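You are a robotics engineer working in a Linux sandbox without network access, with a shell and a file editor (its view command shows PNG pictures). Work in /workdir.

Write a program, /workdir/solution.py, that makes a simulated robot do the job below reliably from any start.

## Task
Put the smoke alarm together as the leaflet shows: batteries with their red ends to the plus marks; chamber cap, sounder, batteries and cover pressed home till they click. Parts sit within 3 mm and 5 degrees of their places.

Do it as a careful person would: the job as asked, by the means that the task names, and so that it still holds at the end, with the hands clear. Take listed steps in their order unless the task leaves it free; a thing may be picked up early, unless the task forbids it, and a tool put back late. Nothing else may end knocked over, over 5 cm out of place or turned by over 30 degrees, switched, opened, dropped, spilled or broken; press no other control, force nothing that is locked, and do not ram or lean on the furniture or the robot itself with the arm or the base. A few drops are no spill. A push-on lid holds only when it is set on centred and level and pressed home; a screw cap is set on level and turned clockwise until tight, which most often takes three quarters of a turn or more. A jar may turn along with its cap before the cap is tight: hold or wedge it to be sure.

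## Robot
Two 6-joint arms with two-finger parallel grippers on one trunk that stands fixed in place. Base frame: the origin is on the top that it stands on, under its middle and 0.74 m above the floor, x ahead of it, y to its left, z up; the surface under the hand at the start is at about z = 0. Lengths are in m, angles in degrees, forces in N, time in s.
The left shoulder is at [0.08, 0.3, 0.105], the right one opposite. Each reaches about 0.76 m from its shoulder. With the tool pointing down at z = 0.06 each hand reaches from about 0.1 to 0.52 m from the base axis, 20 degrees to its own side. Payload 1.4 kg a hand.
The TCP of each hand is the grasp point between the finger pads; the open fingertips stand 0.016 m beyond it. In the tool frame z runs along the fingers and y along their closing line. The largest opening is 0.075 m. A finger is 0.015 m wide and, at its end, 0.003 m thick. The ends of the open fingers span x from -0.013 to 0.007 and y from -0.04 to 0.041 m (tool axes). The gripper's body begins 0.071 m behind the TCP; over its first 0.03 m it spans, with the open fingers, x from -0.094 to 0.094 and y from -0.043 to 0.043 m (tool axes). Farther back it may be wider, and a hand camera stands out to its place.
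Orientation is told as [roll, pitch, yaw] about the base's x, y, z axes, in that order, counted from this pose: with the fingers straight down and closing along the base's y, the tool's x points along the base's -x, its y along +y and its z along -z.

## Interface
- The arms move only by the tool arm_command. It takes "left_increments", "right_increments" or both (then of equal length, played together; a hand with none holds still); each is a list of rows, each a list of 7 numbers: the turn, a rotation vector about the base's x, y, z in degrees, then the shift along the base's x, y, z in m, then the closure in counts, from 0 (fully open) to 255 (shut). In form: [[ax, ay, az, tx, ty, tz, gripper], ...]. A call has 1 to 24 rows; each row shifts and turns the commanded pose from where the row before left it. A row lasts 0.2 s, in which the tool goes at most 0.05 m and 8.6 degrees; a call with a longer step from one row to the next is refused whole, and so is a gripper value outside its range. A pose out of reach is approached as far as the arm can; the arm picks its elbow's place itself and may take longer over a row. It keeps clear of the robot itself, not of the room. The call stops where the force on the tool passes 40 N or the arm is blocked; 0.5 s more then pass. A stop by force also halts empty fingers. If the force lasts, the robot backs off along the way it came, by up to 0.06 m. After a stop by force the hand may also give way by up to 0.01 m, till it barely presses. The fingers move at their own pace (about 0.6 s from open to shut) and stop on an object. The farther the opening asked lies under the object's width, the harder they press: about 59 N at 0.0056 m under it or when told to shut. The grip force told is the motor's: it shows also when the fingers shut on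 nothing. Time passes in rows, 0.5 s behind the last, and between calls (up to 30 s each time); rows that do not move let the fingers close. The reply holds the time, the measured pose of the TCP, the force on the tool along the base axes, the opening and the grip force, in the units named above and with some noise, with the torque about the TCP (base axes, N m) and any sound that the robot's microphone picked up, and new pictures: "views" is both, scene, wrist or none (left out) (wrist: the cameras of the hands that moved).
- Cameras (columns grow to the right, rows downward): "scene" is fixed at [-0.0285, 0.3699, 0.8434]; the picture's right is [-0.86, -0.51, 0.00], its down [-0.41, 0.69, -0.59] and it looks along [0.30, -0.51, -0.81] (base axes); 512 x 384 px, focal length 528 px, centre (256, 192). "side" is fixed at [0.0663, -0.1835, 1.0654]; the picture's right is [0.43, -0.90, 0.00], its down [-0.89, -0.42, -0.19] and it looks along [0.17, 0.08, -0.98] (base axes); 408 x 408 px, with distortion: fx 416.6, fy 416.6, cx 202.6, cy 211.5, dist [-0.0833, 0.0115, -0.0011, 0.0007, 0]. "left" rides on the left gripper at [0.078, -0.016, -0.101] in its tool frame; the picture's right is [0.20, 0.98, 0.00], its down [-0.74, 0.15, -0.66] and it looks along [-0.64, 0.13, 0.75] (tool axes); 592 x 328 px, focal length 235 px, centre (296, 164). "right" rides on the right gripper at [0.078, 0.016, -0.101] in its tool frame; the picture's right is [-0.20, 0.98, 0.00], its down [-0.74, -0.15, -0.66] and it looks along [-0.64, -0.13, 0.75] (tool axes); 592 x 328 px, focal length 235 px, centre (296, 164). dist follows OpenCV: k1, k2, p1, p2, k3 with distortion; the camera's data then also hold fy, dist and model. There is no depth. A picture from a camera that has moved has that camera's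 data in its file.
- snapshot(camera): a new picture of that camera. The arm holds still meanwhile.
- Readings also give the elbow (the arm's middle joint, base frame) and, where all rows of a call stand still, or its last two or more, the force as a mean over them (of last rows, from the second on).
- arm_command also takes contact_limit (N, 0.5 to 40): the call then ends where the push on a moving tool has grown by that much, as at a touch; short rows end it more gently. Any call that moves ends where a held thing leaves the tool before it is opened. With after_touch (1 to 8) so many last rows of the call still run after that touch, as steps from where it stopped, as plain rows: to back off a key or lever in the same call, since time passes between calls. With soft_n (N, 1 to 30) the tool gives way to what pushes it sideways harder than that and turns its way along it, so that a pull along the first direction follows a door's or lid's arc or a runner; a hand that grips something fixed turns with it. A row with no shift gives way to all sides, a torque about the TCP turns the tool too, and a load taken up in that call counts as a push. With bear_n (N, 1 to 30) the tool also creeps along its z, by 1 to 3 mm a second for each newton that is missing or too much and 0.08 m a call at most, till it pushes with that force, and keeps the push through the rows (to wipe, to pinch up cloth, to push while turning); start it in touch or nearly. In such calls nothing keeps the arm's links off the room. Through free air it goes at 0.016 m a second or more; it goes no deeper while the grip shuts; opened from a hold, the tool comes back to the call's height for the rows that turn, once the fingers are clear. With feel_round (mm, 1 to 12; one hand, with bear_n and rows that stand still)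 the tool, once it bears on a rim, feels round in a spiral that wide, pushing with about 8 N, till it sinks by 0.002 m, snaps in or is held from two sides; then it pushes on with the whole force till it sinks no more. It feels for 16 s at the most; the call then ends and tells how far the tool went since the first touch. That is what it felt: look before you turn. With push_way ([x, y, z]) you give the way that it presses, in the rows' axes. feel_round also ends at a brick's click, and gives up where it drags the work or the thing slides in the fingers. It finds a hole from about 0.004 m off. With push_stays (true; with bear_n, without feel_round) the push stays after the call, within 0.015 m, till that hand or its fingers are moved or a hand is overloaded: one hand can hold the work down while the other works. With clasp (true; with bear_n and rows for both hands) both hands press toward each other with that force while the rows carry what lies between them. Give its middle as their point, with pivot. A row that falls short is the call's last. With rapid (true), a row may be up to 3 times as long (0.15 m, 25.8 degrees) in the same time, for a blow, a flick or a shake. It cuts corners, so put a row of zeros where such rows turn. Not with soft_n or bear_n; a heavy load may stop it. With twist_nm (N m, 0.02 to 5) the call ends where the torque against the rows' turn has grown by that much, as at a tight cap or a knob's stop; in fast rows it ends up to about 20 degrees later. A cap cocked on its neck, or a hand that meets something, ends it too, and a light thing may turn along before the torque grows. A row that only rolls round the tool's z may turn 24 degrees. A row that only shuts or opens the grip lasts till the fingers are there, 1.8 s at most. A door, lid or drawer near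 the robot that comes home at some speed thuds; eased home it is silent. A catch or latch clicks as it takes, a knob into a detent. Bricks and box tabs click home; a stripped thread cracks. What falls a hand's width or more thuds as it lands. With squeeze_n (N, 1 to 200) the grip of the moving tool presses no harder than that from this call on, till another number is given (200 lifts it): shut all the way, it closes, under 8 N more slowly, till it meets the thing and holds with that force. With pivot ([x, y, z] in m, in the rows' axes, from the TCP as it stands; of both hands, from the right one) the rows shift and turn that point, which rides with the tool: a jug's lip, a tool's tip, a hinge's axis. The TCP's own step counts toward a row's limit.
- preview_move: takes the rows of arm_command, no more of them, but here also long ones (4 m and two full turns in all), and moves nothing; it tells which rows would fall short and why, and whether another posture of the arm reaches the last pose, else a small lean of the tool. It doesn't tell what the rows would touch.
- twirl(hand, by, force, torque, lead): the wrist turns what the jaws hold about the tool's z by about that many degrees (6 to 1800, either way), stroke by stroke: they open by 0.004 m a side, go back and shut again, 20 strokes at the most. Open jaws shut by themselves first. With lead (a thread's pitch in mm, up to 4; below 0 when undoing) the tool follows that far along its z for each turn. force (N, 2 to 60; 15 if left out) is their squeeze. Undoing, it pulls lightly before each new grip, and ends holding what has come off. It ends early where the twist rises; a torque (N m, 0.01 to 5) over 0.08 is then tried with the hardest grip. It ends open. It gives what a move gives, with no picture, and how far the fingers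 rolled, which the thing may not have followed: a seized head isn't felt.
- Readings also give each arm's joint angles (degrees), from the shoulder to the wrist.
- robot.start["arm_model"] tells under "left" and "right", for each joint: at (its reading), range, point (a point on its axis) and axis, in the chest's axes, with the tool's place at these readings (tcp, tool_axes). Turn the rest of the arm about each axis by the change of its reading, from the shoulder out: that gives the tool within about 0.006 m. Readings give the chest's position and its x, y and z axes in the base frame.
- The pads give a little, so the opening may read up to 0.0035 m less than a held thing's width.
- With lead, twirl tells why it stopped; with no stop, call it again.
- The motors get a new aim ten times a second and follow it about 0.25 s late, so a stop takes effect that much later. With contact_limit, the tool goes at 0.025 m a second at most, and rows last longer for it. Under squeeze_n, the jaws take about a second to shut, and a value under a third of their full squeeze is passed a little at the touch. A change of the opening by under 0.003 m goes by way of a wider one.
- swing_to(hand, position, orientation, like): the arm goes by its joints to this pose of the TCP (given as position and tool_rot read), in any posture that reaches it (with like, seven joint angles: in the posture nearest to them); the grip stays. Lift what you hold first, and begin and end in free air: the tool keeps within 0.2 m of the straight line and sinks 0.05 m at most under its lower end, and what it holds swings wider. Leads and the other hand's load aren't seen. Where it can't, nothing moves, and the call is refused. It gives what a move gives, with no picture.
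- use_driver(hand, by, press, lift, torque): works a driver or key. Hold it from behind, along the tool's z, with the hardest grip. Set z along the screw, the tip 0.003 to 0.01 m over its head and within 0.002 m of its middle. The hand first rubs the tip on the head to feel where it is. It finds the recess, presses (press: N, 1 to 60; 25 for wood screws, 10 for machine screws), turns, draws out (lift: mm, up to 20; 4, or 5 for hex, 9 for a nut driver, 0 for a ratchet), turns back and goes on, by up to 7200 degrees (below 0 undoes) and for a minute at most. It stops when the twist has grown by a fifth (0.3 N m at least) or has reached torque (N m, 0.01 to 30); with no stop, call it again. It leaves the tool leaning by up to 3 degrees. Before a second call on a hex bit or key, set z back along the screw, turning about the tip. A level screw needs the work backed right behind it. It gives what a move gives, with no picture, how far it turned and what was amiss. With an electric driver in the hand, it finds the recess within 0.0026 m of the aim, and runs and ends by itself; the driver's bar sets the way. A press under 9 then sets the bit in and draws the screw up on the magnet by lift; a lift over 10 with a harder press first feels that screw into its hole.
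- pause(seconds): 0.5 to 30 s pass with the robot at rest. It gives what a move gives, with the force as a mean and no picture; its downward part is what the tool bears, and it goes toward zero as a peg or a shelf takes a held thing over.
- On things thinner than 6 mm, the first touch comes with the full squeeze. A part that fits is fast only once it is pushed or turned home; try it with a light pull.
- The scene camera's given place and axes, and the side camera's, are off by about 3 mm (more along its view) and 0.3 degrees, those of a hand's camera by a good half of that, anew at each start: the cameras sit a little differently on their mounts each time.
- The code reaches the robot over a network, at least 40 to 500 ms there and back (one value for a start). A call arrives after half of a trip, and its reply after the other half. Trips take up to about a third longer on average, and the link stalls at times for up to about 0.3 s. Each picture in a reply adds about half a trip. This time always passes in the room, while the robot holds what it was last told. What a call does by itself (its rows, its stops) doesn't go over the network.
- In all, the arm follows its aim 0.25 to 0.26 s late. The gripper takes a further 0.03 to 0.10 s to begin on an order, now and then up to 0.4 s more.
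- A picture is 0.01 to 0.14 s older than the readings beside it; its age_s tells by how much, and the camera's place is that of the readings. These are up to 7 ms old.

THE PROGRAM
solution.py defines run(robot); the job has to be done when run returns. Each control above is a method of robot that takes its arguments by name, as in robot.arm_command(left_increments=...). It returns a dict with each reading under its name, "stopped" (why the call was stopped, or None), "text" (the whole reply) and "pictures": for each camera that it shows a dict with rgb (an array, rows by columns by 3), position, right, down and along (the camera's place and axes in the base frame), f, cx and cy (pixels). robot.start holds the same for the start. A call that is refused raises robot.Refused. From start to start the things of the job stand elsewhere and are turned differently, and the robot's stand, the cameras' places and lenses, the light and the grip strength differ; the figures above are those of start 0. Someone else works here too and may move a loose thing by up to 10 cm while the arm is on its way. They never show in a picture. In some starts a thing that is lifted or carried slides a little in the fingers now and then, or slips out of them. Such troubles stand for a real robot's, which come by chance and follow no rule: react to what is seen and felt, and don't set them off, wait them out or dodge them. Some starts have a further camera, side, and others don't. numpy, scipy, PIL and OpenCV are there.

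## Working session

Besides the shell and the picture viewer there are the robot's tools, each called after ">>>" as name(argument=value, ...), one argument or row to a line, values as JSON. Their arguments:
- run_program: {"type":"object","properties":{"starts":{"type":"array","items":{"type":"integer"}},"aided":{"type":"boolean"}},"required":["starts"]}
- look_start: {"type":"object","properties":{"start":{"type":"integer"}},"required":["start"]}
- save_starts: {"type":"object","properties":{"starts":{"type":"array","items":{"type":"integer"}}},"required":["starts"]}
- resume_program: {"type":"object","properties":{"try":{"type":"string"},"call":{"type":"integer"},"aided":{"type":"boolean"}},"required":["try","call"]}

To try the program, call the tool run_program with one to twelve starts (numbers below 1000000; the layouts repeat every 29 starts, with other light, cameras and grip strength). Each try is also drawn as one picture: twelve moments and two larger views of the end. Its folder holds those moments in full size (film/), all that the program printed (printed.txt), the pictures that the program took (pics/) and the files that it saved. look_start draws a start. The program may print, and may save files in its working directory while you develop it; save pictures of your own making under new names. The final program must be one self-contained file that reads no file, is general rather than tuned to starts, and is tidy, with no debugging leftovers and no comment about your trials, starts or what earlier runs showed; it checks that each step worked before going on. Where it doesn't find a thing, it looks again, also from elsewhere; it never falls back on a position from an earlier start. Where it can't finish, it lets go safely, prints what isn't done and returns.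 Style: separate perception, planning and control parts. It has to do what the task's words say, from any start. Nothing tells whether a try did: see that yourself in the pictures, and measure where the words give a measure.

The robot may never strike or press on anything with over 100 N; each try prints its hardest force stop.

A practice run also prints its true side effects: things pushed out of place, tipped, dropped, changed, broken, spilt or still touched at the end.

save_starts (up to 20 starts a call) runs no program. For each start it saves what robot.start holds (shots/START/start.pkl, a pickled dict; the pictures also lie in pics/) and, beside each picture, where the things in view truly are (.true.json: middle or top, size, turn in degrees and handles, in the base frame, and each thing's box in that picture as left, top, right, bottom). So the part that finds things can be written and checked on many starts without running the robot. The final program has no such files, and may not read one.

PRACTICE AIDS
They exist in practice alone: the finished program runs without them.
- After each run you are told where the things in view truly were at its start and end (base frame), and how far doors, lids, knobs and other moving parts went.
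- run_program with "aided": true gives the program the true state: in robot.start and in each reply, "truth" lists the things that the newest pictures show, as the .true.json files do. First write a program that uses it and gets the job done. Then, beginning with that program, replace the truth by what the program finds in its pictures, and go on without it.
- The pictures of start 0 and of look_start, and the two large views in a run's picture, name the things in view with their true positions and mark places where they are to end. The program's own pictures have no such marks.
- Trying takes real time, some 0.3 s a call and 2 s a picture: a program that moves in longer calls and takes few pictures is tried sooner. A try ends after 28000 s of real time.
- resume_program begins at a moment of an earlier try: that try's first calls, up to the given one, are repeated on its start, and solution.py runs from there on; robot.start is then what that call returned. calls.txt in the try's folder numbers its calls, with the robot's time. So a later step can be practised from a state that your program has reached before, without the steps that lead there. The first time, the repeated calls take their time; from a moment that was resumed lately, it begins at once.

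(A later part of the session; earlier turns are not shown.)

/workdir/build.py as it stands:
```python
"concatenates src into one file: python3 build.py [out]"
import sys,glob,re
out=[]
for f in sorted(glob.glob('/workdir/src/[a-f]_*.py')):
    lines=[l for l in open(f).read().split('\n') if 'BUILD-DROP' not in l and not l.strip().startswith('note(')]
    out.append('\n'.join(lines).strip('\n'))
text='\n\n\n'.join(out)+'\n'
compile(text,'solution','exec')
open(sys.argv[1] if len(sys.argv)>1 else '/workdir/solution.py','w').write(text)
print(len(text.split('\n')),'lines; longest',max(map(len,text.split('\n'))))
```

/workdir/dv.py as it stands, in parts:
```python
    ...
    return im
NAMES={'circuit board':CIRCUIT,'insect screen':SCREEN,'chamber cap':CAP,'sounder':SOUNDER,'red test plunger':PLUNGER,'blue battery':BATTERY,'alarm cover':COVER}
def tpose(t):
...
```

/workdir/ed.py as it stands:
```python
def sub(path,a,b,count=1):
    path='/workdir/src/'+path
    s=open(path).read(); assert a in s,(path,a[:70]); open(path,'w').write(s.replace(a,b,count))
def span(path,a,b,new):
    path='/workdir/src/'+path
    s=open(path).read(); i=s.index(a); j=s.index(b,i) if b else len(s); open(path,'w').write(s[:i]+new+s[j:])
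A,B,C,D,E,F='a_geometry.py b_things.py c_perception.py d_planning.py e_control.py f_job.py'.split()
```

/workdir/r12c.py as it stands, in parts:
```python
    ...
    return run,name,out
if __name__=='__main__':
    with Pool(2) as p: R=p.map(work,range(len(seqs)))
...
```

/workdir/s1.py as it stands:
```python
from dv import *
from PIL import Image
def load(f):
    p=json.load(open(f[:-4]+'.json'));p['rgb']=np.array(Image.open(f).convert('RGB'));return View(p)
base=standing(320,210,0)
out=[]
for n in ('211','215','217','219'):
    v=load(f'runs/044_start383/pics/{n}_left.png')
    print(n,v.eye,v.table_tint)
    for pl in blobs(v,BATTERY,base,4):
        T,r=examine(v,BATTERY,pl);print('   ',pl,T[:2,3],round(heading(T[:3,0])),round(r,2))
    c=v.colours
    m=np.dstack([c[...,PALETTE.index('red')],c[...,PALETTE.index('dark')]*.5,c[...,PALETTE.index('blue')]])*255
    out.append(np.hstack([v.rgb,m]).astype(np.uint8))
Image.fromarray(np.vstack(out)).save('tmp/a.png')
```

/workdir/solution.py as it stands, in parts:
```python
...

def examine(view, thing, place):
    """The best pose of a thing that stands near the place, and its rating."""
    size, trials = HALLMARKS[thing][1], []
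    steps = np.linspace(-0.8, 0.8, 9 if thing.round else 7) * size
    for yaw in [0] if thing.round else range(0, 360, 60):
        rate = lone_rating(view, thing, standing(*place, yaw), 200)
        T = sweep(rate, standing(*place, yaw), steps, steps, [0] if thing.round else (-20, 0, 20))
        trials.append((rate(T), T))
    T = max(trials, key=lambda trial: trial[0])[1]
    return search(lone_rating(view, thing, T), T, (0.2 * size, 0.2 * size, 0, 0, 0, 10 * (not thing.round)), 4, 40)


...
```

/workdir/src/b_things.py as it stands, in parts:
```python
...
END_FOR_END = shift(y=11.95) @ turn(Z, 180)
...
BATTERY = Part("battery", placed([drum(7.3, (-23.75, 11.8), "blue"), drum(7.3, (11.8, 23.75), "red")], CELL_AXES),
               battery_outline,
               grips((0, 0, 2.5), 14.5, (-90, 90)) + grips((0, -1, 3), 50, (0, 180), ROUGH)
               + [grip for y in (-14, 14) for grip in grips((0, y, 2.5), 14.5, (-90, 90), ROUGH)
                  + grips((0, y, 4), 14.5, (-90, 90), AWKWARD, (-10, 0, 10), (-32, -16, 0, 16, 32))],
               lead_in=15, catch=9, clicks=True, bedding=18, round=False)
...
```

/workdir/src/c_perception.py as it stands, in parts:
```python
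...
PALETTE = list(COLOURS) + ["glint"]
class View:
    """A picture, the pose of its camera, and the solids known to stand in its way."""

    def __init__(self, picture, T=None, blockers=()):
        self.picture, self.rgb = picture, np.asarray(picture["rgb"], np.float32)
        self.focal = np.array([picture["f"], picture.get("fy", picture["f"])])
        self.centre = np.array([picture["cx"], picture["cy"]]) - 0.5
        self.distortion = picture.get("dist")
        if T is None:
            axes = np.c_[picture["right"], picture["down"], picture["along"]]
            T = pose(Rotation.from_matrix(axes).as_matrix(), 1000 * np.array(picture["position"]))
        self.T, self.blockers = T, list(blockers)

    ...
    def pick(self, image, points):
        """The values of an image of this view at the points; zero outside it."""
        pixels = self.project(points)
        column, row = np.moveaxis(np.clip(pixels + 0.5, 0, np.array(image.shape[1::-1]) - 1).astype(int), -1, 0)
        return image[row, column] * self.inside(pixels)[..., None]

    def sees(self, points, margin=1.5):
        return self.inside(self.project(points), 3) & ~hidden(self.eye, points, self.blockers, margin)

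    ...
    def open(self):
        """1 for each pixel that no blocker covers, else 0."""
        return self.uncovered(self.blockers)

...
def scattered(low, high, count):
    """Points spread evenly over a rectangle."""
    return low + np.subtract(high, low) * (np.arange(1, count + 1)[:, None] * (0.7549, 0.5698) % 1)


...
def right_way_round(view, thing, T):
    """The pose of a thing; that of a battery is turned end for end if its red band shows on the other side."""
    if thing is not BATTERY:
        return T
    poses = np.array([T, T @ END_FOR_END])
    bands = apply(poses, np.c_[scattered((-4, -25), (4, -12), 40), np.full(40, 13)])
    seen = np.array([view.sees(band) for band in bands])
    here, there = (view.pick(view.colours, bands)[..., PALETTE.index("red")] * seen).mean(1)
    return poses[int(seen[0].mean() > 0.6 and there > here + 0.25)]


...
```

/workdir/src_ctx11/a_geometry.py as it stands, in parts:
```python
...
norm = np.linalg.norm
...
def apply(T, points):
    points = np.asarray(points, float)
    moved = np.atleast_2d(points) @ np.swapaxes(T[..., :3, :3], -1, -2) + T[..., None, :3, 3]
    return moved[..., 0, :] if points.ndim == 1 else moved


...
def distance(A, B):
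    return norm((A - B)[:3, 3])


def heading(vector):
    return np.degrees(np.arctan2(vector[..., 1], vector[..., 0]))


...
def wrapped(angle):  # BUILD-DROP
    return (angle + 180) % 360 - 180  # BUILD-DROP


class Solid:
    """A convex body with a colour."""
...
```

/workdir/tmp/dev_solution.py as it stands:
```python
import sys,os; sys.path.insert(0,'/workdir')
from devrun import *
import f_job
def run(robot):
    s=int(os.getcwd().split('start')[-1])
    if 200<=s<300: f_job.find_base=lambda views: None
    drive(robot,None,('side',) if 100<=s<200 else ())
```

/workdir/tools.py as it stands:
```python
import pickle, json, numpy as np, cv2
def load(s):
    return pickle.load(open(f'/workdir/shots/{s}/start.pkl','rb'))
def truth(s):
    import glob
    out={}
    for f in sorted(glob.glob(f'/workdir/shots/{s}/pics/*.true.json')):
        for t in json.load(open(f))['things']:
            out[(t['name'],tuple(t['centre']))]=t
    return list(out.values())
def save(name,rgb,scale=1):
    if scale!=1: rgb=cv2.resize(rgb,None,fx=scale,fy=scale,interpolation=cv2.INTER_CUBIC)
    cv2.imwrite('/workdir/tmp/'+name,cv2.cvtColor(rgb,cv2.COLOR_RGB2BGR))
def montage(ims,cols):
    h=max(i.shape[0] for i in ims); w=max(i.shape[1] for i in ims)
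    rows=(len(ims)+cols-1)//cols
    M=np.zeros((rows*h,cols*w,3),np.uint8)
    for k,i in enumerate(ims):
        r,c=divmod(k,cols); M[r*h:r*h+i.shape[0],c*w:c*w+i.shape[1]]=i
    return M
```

```bash
cd /workdir && cat > s2.py <<'EOF'
from dv import *
from multiprocessing import Pool
def one(f):
    out=[]
    try: L=pickle.load(open(f,'rb'))
    except Exception: return out
    for l in L:
        if l.get('name')!='battery' or l['tag']!='look' or l.get('share',0)<0.45: continue
        v=View(l['pic'],l['C'],[Solid(c,None,p) for c,p in l['blockers']]);T=l['T']
        tb=[t for t in l['truth'] if t['name']=='blue battery']
        t=min(tb,key=lambda t:norm(1000*np.array(t['centre'])-T[:3,3]))
        wrong=abs(wrapped(t['yaw']+90-heading(T[:3,0])))>90
        poses=np.array([T,T@END_FOR_END]);bands=apply(poses,np.c_[scattered((-4,-25),(4,-12),40),np.full(40,13)])
        seen=np.array([v.sees(b) for b in bands]);r=(v.pick(v.colours,bands)[...,PALETTE.index('red')]*seen).mean(1)
        keep=distance(right_way_round(v,BATTERY,T),T)<1;back=distance(right_way_round(v,BATTERY,T@END_FOR_END),T)<1
        out.append((f.split('/')[1],l['n'],bool(l.get('seated')),wrong,keep,back,*r.round(2),*seen.mean(1).round(2)))
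    return out
if __name__=='__main__':
    F=[f for f in sorted(glob.glob('runs/*/log.pkl')) if int(f[5:8])>=25]
    R=sum(Pool(4).map(one,F),[]);loose=[r for r in R if not r[2]]
    print(len(F),'logs',len(loose),'loose looks; wrong',sum(r[3] for r in loose),'kept',sum(r[4] for r in loose),'restored',sum(r[5] for r in loose))
    print('red here pct',np.percentile([r[6] for r in loose],[0,1,5,50]),'there',np.percentile([r[7] for r in loose],[50,95,99,100]))
    for r in loose:
        if r[3] or not r[4] or not r[5]: print(r)
    print('seated',sum(r[2] for r in R),'kept',sum(r[4] for r in R if r[2]))
EOF
OMP_NUM_THREADS=1 python3 s2.py | sed 's/np.float[0-9]*//g; s/np.//g' | head -70
```

```text
88 logs 625 loose looks; wrong 0 kept 625 restored 622
red here pct [0.78 0.84 0.85 0.9 ] there [0.06 0.12 0.17 0.21]
('027_start17', 277, False, False_, True_, False_, (0.95), (0.0), (1.0), (0.0))
('032_start336', 280, False, False_, True_, False_, (0.96), (0.03), (1.0), (0.42))
('038_start220', 319, False, False_, True_, False_, (0.97), (0.0), (1.0), (0.0))
seated 157 kept 157
```

```bash
cd /workdir && python3 - <<'EOF'
from ed import *
span(C,'''    seen = np.array([view.sees(band) for band in bands])''','''def examine(''','''    here, there = (np.mean(view.pick(view.colours, band)[:, PALETTE.index("red")] * view.sees(band)) for band in bands)
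    return poses[int(there > here + 0.3)]


''')
EOF
OMP_NUM_THREADS=1 python3 s2.py | sed 's/np.float[0-9]*//g; s/np.//g' | head; python3 s1.py; python3 build.py tmp/built_v5.py; diff tmp/built_v4.py tmp/built_v5.py; cp tmp/dev_solution.py solution.py
```

```text
88 logs 625 loose looks; wrong 0 kept 625 restored 625
red here pct [0.78 0.84 0.85 0.9 ] there [0.06 0.12 0.17 0.21]
seated 157 kept 157
211 [304.2 281.2 209. ] [ 0.2  -0.14  4.74]
    [148. -54.] [144.22 -73.51] -4 0.67
    [360.  -6.] [361.92  -2.67] -97 0.27
215 [302.9  -3.3 176.7] [ 0.22 -0.17  4.55]
    [384.   6.] [368.39   8.13] -91 0.35
217 [296.2  -7.  142.5] [ 0.22 -0.17  4.52]
    [384.   6.] [370.33   8.15] -89 0.29
219 [297.2  -6.1 126.1] [ 0.21 -0.16  4.6 ]
    [384.   6.] [368.48   8.66] -90 0.43
2043 lines; longest 131
510a511,512
> # Turned by this, it has its blue length where it was and its red end on the other side.
> END_FOR_END = shift(y=11.95) @ turn(Z, 180)
930a933,942
> def right_way_round(view, thing, T):
>     """The pose of a thing; that of a battery is turned end for end if its red band shows on the other side."""
>     if thing is not BATTERY:
>         return T
>     poses = np.array([T, T @ END_FOR_END])
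>     bands = apply(poses, np.c_[scattered((-4, -25), (4, -12), 40), np.full(40, 13)])
>     here, there = (np.mean(view.pick(view.colours, band)[:, PALETTE.index("red")] * view.sees(band)) for band in bands)
>     return poses[int(there > here + 0.3)]
> 
> 
940c952,953
<     return search(lone_rating(view, thing, T), T, (0.2 * size, 0.2 * size, 0, 0, 0, 10 * (not thing.round)), 4, 40)
---
>     T, rating = search(lone_rating(view, thing, T), T, (0.2 * size, 0.2 * size, 0, 0, 0, 10 * (not thing.round)), 4, 40)
>     return right_way_round(view, thing, T), rating
996a1010
>     T = right_way_round(view, part, T)
1772c1786,1788
<         item.T, item.doubt = T, 3
---
>         before, item.T, item.doubt = item.T, T, 3
>         if norm(gap(before, T)[3:]) > 90:
>             raise Surprise("the %s lies the other way round" % item.thing.name)
```

>>> run_program(
  starts=[383,380,412,441,122,180,397,409],
  aided=true,
)

```text
start 383: the program ran to its end; ended at 690 s after 365 calls; force stops 0; side effects: none; picture: runs/045_start383/film.png
truly, at the start (base frame, m): circuit board middle [0.27, 0.459, 0.013], turned -135.0 degrees; insect screen middle [0.428, 0.546, 0.005], turned -104.0 degrees; red test plunger middle [0.175, 0.555, 0.022], turned 122.0 degrees; chamber cap middle [0.159, 0.258, 0.006], turned -84.0 degrees; sounder middle [0.161, 0.13, 0.008], turned -7.0 degrees; blue battery middle [0.364, 0.013, 0.013], turned -179.0 degrees; blue battery middle [0.146, -0.088, 0.007], turned -91.0 degrees; alarm cover middle [0.401, -0.19, 0.027], turned -18.0 degrees; leaflet middle [0.587, 0.28, 0.133], turned -78.0 degrees; battery rest middle [0.332, 0.04, 0.006], turned -84.0 degrees
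truly, at the end (base frame, m): circuit board middle [0.32, 0.211, 0.043], turned -90.0 degrees; red test plunger middle [0.319, 0.211, 0.058], turned -43.0 degrees; chamber cap middle [0.32, 0.179, 0.053], turned -129.0 degrees; sounder middle [0.32, 0.243, 0.04], turned 83.0 degrees; blue battery middle [0.364, 0.21, 0.037], turned -89.0 degrees; blue battery middle [0.276, 0.21, 0.037], turned -90.0 degrees; alarm cover middle [0.32, 0.21, 0.049], turned 43.0 degrees; battery rest middle [0.323, 0.052, 0.006], turned -98.0 degrees; white pizza box lid flap middle [0.21, -0.682, 0.002], turned to 0.0 degrees (shut 90.0, open 0.0); leaflet middle [0.587, 0.28, 0.133], turned -78.0 degrees
truly, parts that move: white pizza box lid flap turns from 90 (shut) to 0 (open) degrees: 0 at the start, 0 to 0 on the way, 0 at the end
Setback: the battery is not where it was.

start 380: the program ran to its end; ended at 591 s after 348 calls; force stops 0; side effects: none; picture: runs/045_start380/film.png
truly, at the start (base frame, m): circuit board middle [0.294, 0.001, 0.013], turned -66.0 degrees; insect screen middle [0.184, -0.26, 0.005], turned -83.0 degrees; red test plunger middle [0.177, 0.164, 0.022], turned -141.0 degrees; chamber cap middle [0.44, 0.053, 0.006], turned -121.0 degrees; sounder middle [0.452, -0.339, 0.008], turned 1.0 degrees; blue battery middle [0.428, -0.398, 0.007], turned 68.0 degrees; blue battery middle [0.332, -0.425, 0.011], turned 127.0 degrees; alarm cover middle [0.427, -0.658, 0.027], turned -21.0 degrees; battery rest middle [0.317, -0.478, 0.006], turned -78.0 degrees; leaflet middle [0.603, -0.144, 0.133], turned -87.0 degrees
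truly, at the end (base frame, m): circuit board middle [0.321, -0.241, 0.043], turned -90.0 degrees; insect screen middle [0.321, -0.272, 0.042], turned -9.0 degrees; red test plunger middle [0.32, -0.24, 0.058], turned 178.0 degrees; chamber cap middle [0.321, -0.273, 0.053], turned 89.0 degrees; sounder middle [0.321, -0.209, 0.04], turned 92.0 degrees; blue battery middle [0.364, -0.24, 0.037], turned -90.0 degrees; blue battery middle [0.276, -0.24, 0.037], turned -90.0 degrees; alarm cover middle [0.32, -0.24, 0.049], turned -36.0 degrees; battery rest middle [0.317, -0.478, 0.006], turned -78.0 degrees

start 412: the program ran to its end; ended at 818 s after 423 calls; force stops 0; side effects: none; picture: runs/045_start412/film.png
truly, at the start (base frame, m): circuit board middle [0.27, 0.459, 0.013], turned -135.0 degrees; insect screen middle [0.428, 0.546, 0.005], turned -104.0 degrees; red test plunger middle [0.175, 0.555, 0.022], turned 122.0 degrees; chamber cap middle [0.159, 0.258, 0.006], turned -84.0 degrees; sounder middle [0.161, 0.13, 0.008], turned -7.0 degrees; blue battery middle [0.364, 0.013, 0.013], turned -179.0 degrees; blue battery middle [0.146, -0.088, 0.007], turned -91.0 degrees; alarm cover middle [0.401, -0.19, 0.027], turned -18.0 degrees; leaflet middle [0.587, 0.28, 0.133], turned -78.0 degrees; battery rest middle [0.332, 0.04, 0.006], turned -84.0 degrees; white pizza box lid flap middle [0.21, -0.682, 0.002], turned to 0.0 degrees (shut 90.0, open 0.0)
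truly, at the end (base frame, m): circuit board middle [0.319, 0.209, 0.043], turned -90.0 degrees; red test plunger middle [0.319, 0.21, 0.058], turned -43.0 degrees; sounder middle [0.319, 0.241, 0.04], turned 83.0 degrees; blue battery middle [0.364, 0.21, 0.037], turned -90.0 degrees; alarm cover middle [0.32, 0.21, 0.049], turned 41.0 degrees; battery rest middle [0.327, 0.05, 0.006], turned -90.0 degrees; white pizza box lid flap middle [0.21, -0.682, 0.002], turned to 0.0 degrees (shut 90.0, open 0.0); leaflet middle [0.587, 0.28, 0.133], turned -78.0 degrees
truly, parts that move: white pizza box lid flap turns from 90 (shut) to 0 (open) degrees: 0 at the start, 0 to 0 on the way, 0 at the end
Setback: the battery is not where it was.
Setback: the battery is not where it was.
Setback: the battery is not where it was.
Setback: the battery is not where it was.
Setback: the battery lies otherwise than thought.

start 441: the program ran to its end; ended at 706 s after 360 calls; force stops 0; side effects: none; picture: runs/045_start441/film.png
truly, at the start (base frame, m): circuit board middle [0.27, 0.459, 0.013], turned -135.0 degrees; insect screen middle [0.428, 0.546, 0.005], turned -104.0 degrees; red test plunger middle [0.175, 0.555, 0.022], turned 122.0 degrees; chamber cap middle [0.159, 0.258, 0.006], turned -84.0 degrees; sounder middle [0.161, 0.13, 0.008], turned -7.0 degrees; blue battery middle [0.364, 0.013, 0.013], turned -179.0 degrees; blue battery middle [0.146, -0.088, 0.007], turned -91.0 degrees; alarm cover middle [0.401, -0.19, 0.027], turned -18.0 degrees; leaflet middle [0.587, 0.28, 0.133], turned -78.0 degrees; battery rest middle [0.332, 0.04, 0.006], turned -84.0 degrees; white pizza box lid flap middle [0.21, -0.682,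 0.002], turned to 0.0 degrees (shut 90.0, open 0.0)
truly, at the end (base frame, m): circuit board middle [0.319, 0.21, 0.043], turned -90.0 degrees; insect screen middle [0.319, 0.177, 0.042], turned 180.0 degrees; red test plunger middle [0.319, 0.21, 0.058], turned -44.0 degrees; chamber cap middle [0.319, 0.178, 0.053], turned -129.0 degrees; sounder middle [0.319, 0.242, 0.04], turned 84.0 degrees; blue battery middle [0.364, 0.21, 0.037], turned -90.0 degrees; alarm cover middle [0.32, 0.21, 0.049], turned 42.0 degrees; battery rest middle [0.332, 0.04, 0.006], turned -84.0 degrees; white pizza box lid flap middle [0.21, -0.682, 0.002], turned to 0.0 degrees (shut 90.0, open 0.0); leaflet middle [0.587, 0.28, 0.133], turned -78.0 degrees
truly, parts that move: white pizza box lid flap turns from 90 (shut) to 0 (open) degrees: 0 at the start, 0 to 0 on the way, 0 at the end

start 122: the program ran to its end; ended at 701 s after 412 calls; force stops 0; side effects: none; picture: runs/045_start122/film.png
truly, at the start (base frame, m): circuit board middle [0.27, 0.459, 0.013], turned -135.0 degrees; insect screen middle [0.428, 0.546, 0.005], turned -104.0 degrees; red test plunger middle [0.175, 0.555, 0.022], turned 122.0 degrees; chamber cap middle [0.159, 0.258, 0.006], turned -84.0 degrees; sounder middle [0.161, 0.13, 0.008], turned -7.0 degrees; blue battery middle [0.364, 0.013, 0.013], turned -179.0 degrees; blue battery middle [0.146, -0.088, 0.007], turned -91.0 degrees; alarm cover middle [0.401, -0.19, 0.027], turned -18.0 degrees; leaflet middle [0.587, 0.28, 0.133], turned -78.0 degrees; battery rest middle [0.332, 0.04, 0.006], turned -84.0 degrees
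truly, at the end (base frame, m): circuit board middle [0.319, 0.209, 0.043], turned -90.0 degrees; insect screen middle [0.319, 0.177, 0.042], turned 136.0 degrees; red test plunger middle [0.319, 0.209, 0.058], turned -44.0 degrees; chamber cap middle [0.319, 0.177, 0.053], turned -129.0 degrees; sounder middle [0.319, 0.241, 0.04], turned 84.0 degrees; blue battery middle [0.364, 0.21, 0.037], turned -91.0 degrees; alarm cover middle [0.32, 0.21, 0.049], turned 41.0 degrees; battery rest middle [0.332, 0.041, 0.006], turned -83.0 degrees; white pizza box lid flap middle [0.21, -0.682, 0.002], turned to 0.0 degrees (shut 90.0, open 0.0); leaflet middle [0.587, 0.28, 0.133], turned -78.0 degrees
truly, parts that move: white pizza box lid flap turns from 90 (shut) to 0 (open) degrees: 0 at the start, 0 to 0 on the way, 0 at the end
Setback: the insect screen is not where it was.
Setback: the battery is not where it was.
Setback: the battery is not where it was.

start 180: the program ran to its end; ended at 877 s after 427 calls; force stops 0; side effects: none; picture: runs/045_start180/film.png
truly, at the start (base frame, m): circuit board middle [0.27, 0.459, 0.013], turned -135.0 degrees; insect screen middle [0.428, 0.546, 0.005], turned -104.0 degrees; red test plunger middle [0.175, 0.555, 0.022], turned 122.0 degrees; chamber cap middle [0.159, 0.258, 0.006], turned -84.0 degrees; sounder middle [0.161, 0.13, 0.008], turned -7.0 degrees; blue battery middle [0.364, 0.013, 0.013], turned -179.0 degrees; blue battery middle [0.146, -0.088, 0.007], turned -91.0 degrees; alarm cover middle [0.401, -0.19, 0.027], turned -18.0 degrees; leaflet middle [0.587, 0.28, 0.133], turned -78.0 degrees; battery rest middle [0.332, 0.04, 0.006], turned -84.0 degrees;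 white pizza box lid flap middle [0.21, -0.682, 0.002], turned to 0.0 degrees (shut 90.0, open 0.0)
truly, at the end (base frame, m): circuit board middle [0.32, 0.211, 0.043], turned -90.0 degrees; insect screen middle [0.321, 0.178, 0.042], turned 150.0 degrees; red test plunger middle [0.32, 0.211, 0.058], turned -45.0 degrees; sounder middle [0.32, 0.243, 0.04], turned 47.0 degrees; blue battery middle [0.276, 0.21, 0.037], turned -90.0 degrees; blue battery middle [0.364, 0.21, 0.037], turned -90.0 degrees; alarm cover middle [0.32, 0.21, 0.049], turned 42.0 degrees; battery rest middle [0.332, 0.04, 0.006], turned -84.0 degrees; white pizza box lid flap middle [0.21, -0.682, 0.002], turned to 0.0 degrees (shut 90.0, open 0.0); leaflet middle [0.587, 0.28, 0.133], turned -78.0 degrees
truly, parts that move: white pizza box lid flap turns from 90 (shut) to 0 (open) degrees: 0 at the start, 0 to 0 on the way, 0 at the end
Setback: the sounder lies otherwise than thought.
Setback: the battery is not where it was.
Setback: the battery is not where it was.
Setback: the battery is not where it was.

start 397: the program ran to its end; ended at 640 s after 326 calls; force stops 0; side effects: none; picture: runs/045_start397/film.png
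truly, at the start (base frame, m): circuit board middle [0.184, 0.497, 0.013], turned -13.0 degrees; insect screen middle [0.38, 0.492, 0.005], turned 24.0 degrees; red test plunger middle [0.263, 0.356, 0.022], turned -156.0 degrees; chamber cap middle [0.176, 0.22, 0.006], turned 33.0 degrees; sounder middle [0.286, 0.545, 0.008], turned -167.0 degrees; blue battery middle [0.372, -0.036, 0.011], turned -115.0 degrees; blue battery middle [0.149, 0.024, 0.007], turned 140.0 degrees; alarm cover middle [0.224, -0.164, 0.027], turned 102.0 degrees; leaflet middle [0.551, 0.267, 0.133], turned -87.0 degrees; battery rest middle [0.371, 0.019, 0.006], turned -114.0 degrees; white pizza box lid flap middle [0.21, -0.682, 0.002], turned to 0.0 degrees (shut 90.0, open 0.0)
truly, at the end (base frame, m): circuit board middle [0.319, 0.21, 0.043], turned -90.0 degrees; insect screen middle [0.32, 0.178, 0.042], turned -65.0 degrees; red test plunger middle [0.319, 0.209, 0.058], turned 100.0 degrees; chamber cap middle [0.319, 0.178, 0.053], turned 19.0 degrees; sounder middle [0.319, 0.242, 0.04], turned 178.0 degrees; blue battery middle [0.364, 0.21, 0.037], turned -90.0 degrees; alarm cover middle [0.32, 0.21, 0.049], turned 12.0 degrees; leaflet middle [0.551, 0.267, 0.133], turned -87.0 degrees; white pizza box lid flap middle [0.21, -0.682, 0.002], turned to 0.0 degrees (shut 90.0, open 0.0); battery rest middle [0.371, 0.02, 0.006], turned -114.0 degrees
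truly, parts that move: white pizza box lid flap turns from 90 (shut) to 0 (open) degrees: 0 at the start, 0 to 0 on the way, 0 at the end
Setback: the cover lies otherwise than thought.

start 409: the program ran to its end; ended at 579 s after 353 calls; force stops 0; side effects: none; picture: runs/045_start409/film.png
truly, at the start (base frame, m): circuit board middle [0.294, 0.001, 0.013], turned -66.0 degrees; insect screen middle [0.184, -0.26, 0.005], turned -83.0 degrees; red test plunger middle [0.177, 0.164, 0.022], turned -141.0 degrees; chamber cap middle [0.44, 0.053, 0.006], turned -121.0 degrees; sounder middle [0.452, -0.339, 0.008], turned 1.0 degrees; blue battery middle [0.428, -0.398, 0.007], turned 68.0 degrees; blue battery middle [0.332, -0.425, 0.011], turned 127.0 degrees; alarm cover middle [0.427, -0.658, 0.027], turned -21.0 degrees; battery rest middle [0.317, -0.478, 0.006], turned -78.0 degrees; leaflet middle [0.603, -0.144, 0.133], turned -87.0 degrees
truly, at the end (base frame, m): circuit board middle [0.321, -0.24, 0.043], turned -90.0 degrees; insect screen middle [0.321, -0.272, 0.042], turned -8.0 degrees; red test plunger middle [0.32, -0.241, 0.058], turned -175.0 degrees; sounder middle [0.321, -0.208, 0.04], turned 91.0 degrees; blue battery middle [0.364, -0.24, 0.037], turned -90.0 degrees; blue battery middle [0.276, -0.24, 0.037], turned -90.0 degrees; alarm cover middle [0.32, -0.24, 0.049], turned -36.0 degrees; battery rest middle [0.317, -0.478, 0.006], turned -78.0 degrees
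```

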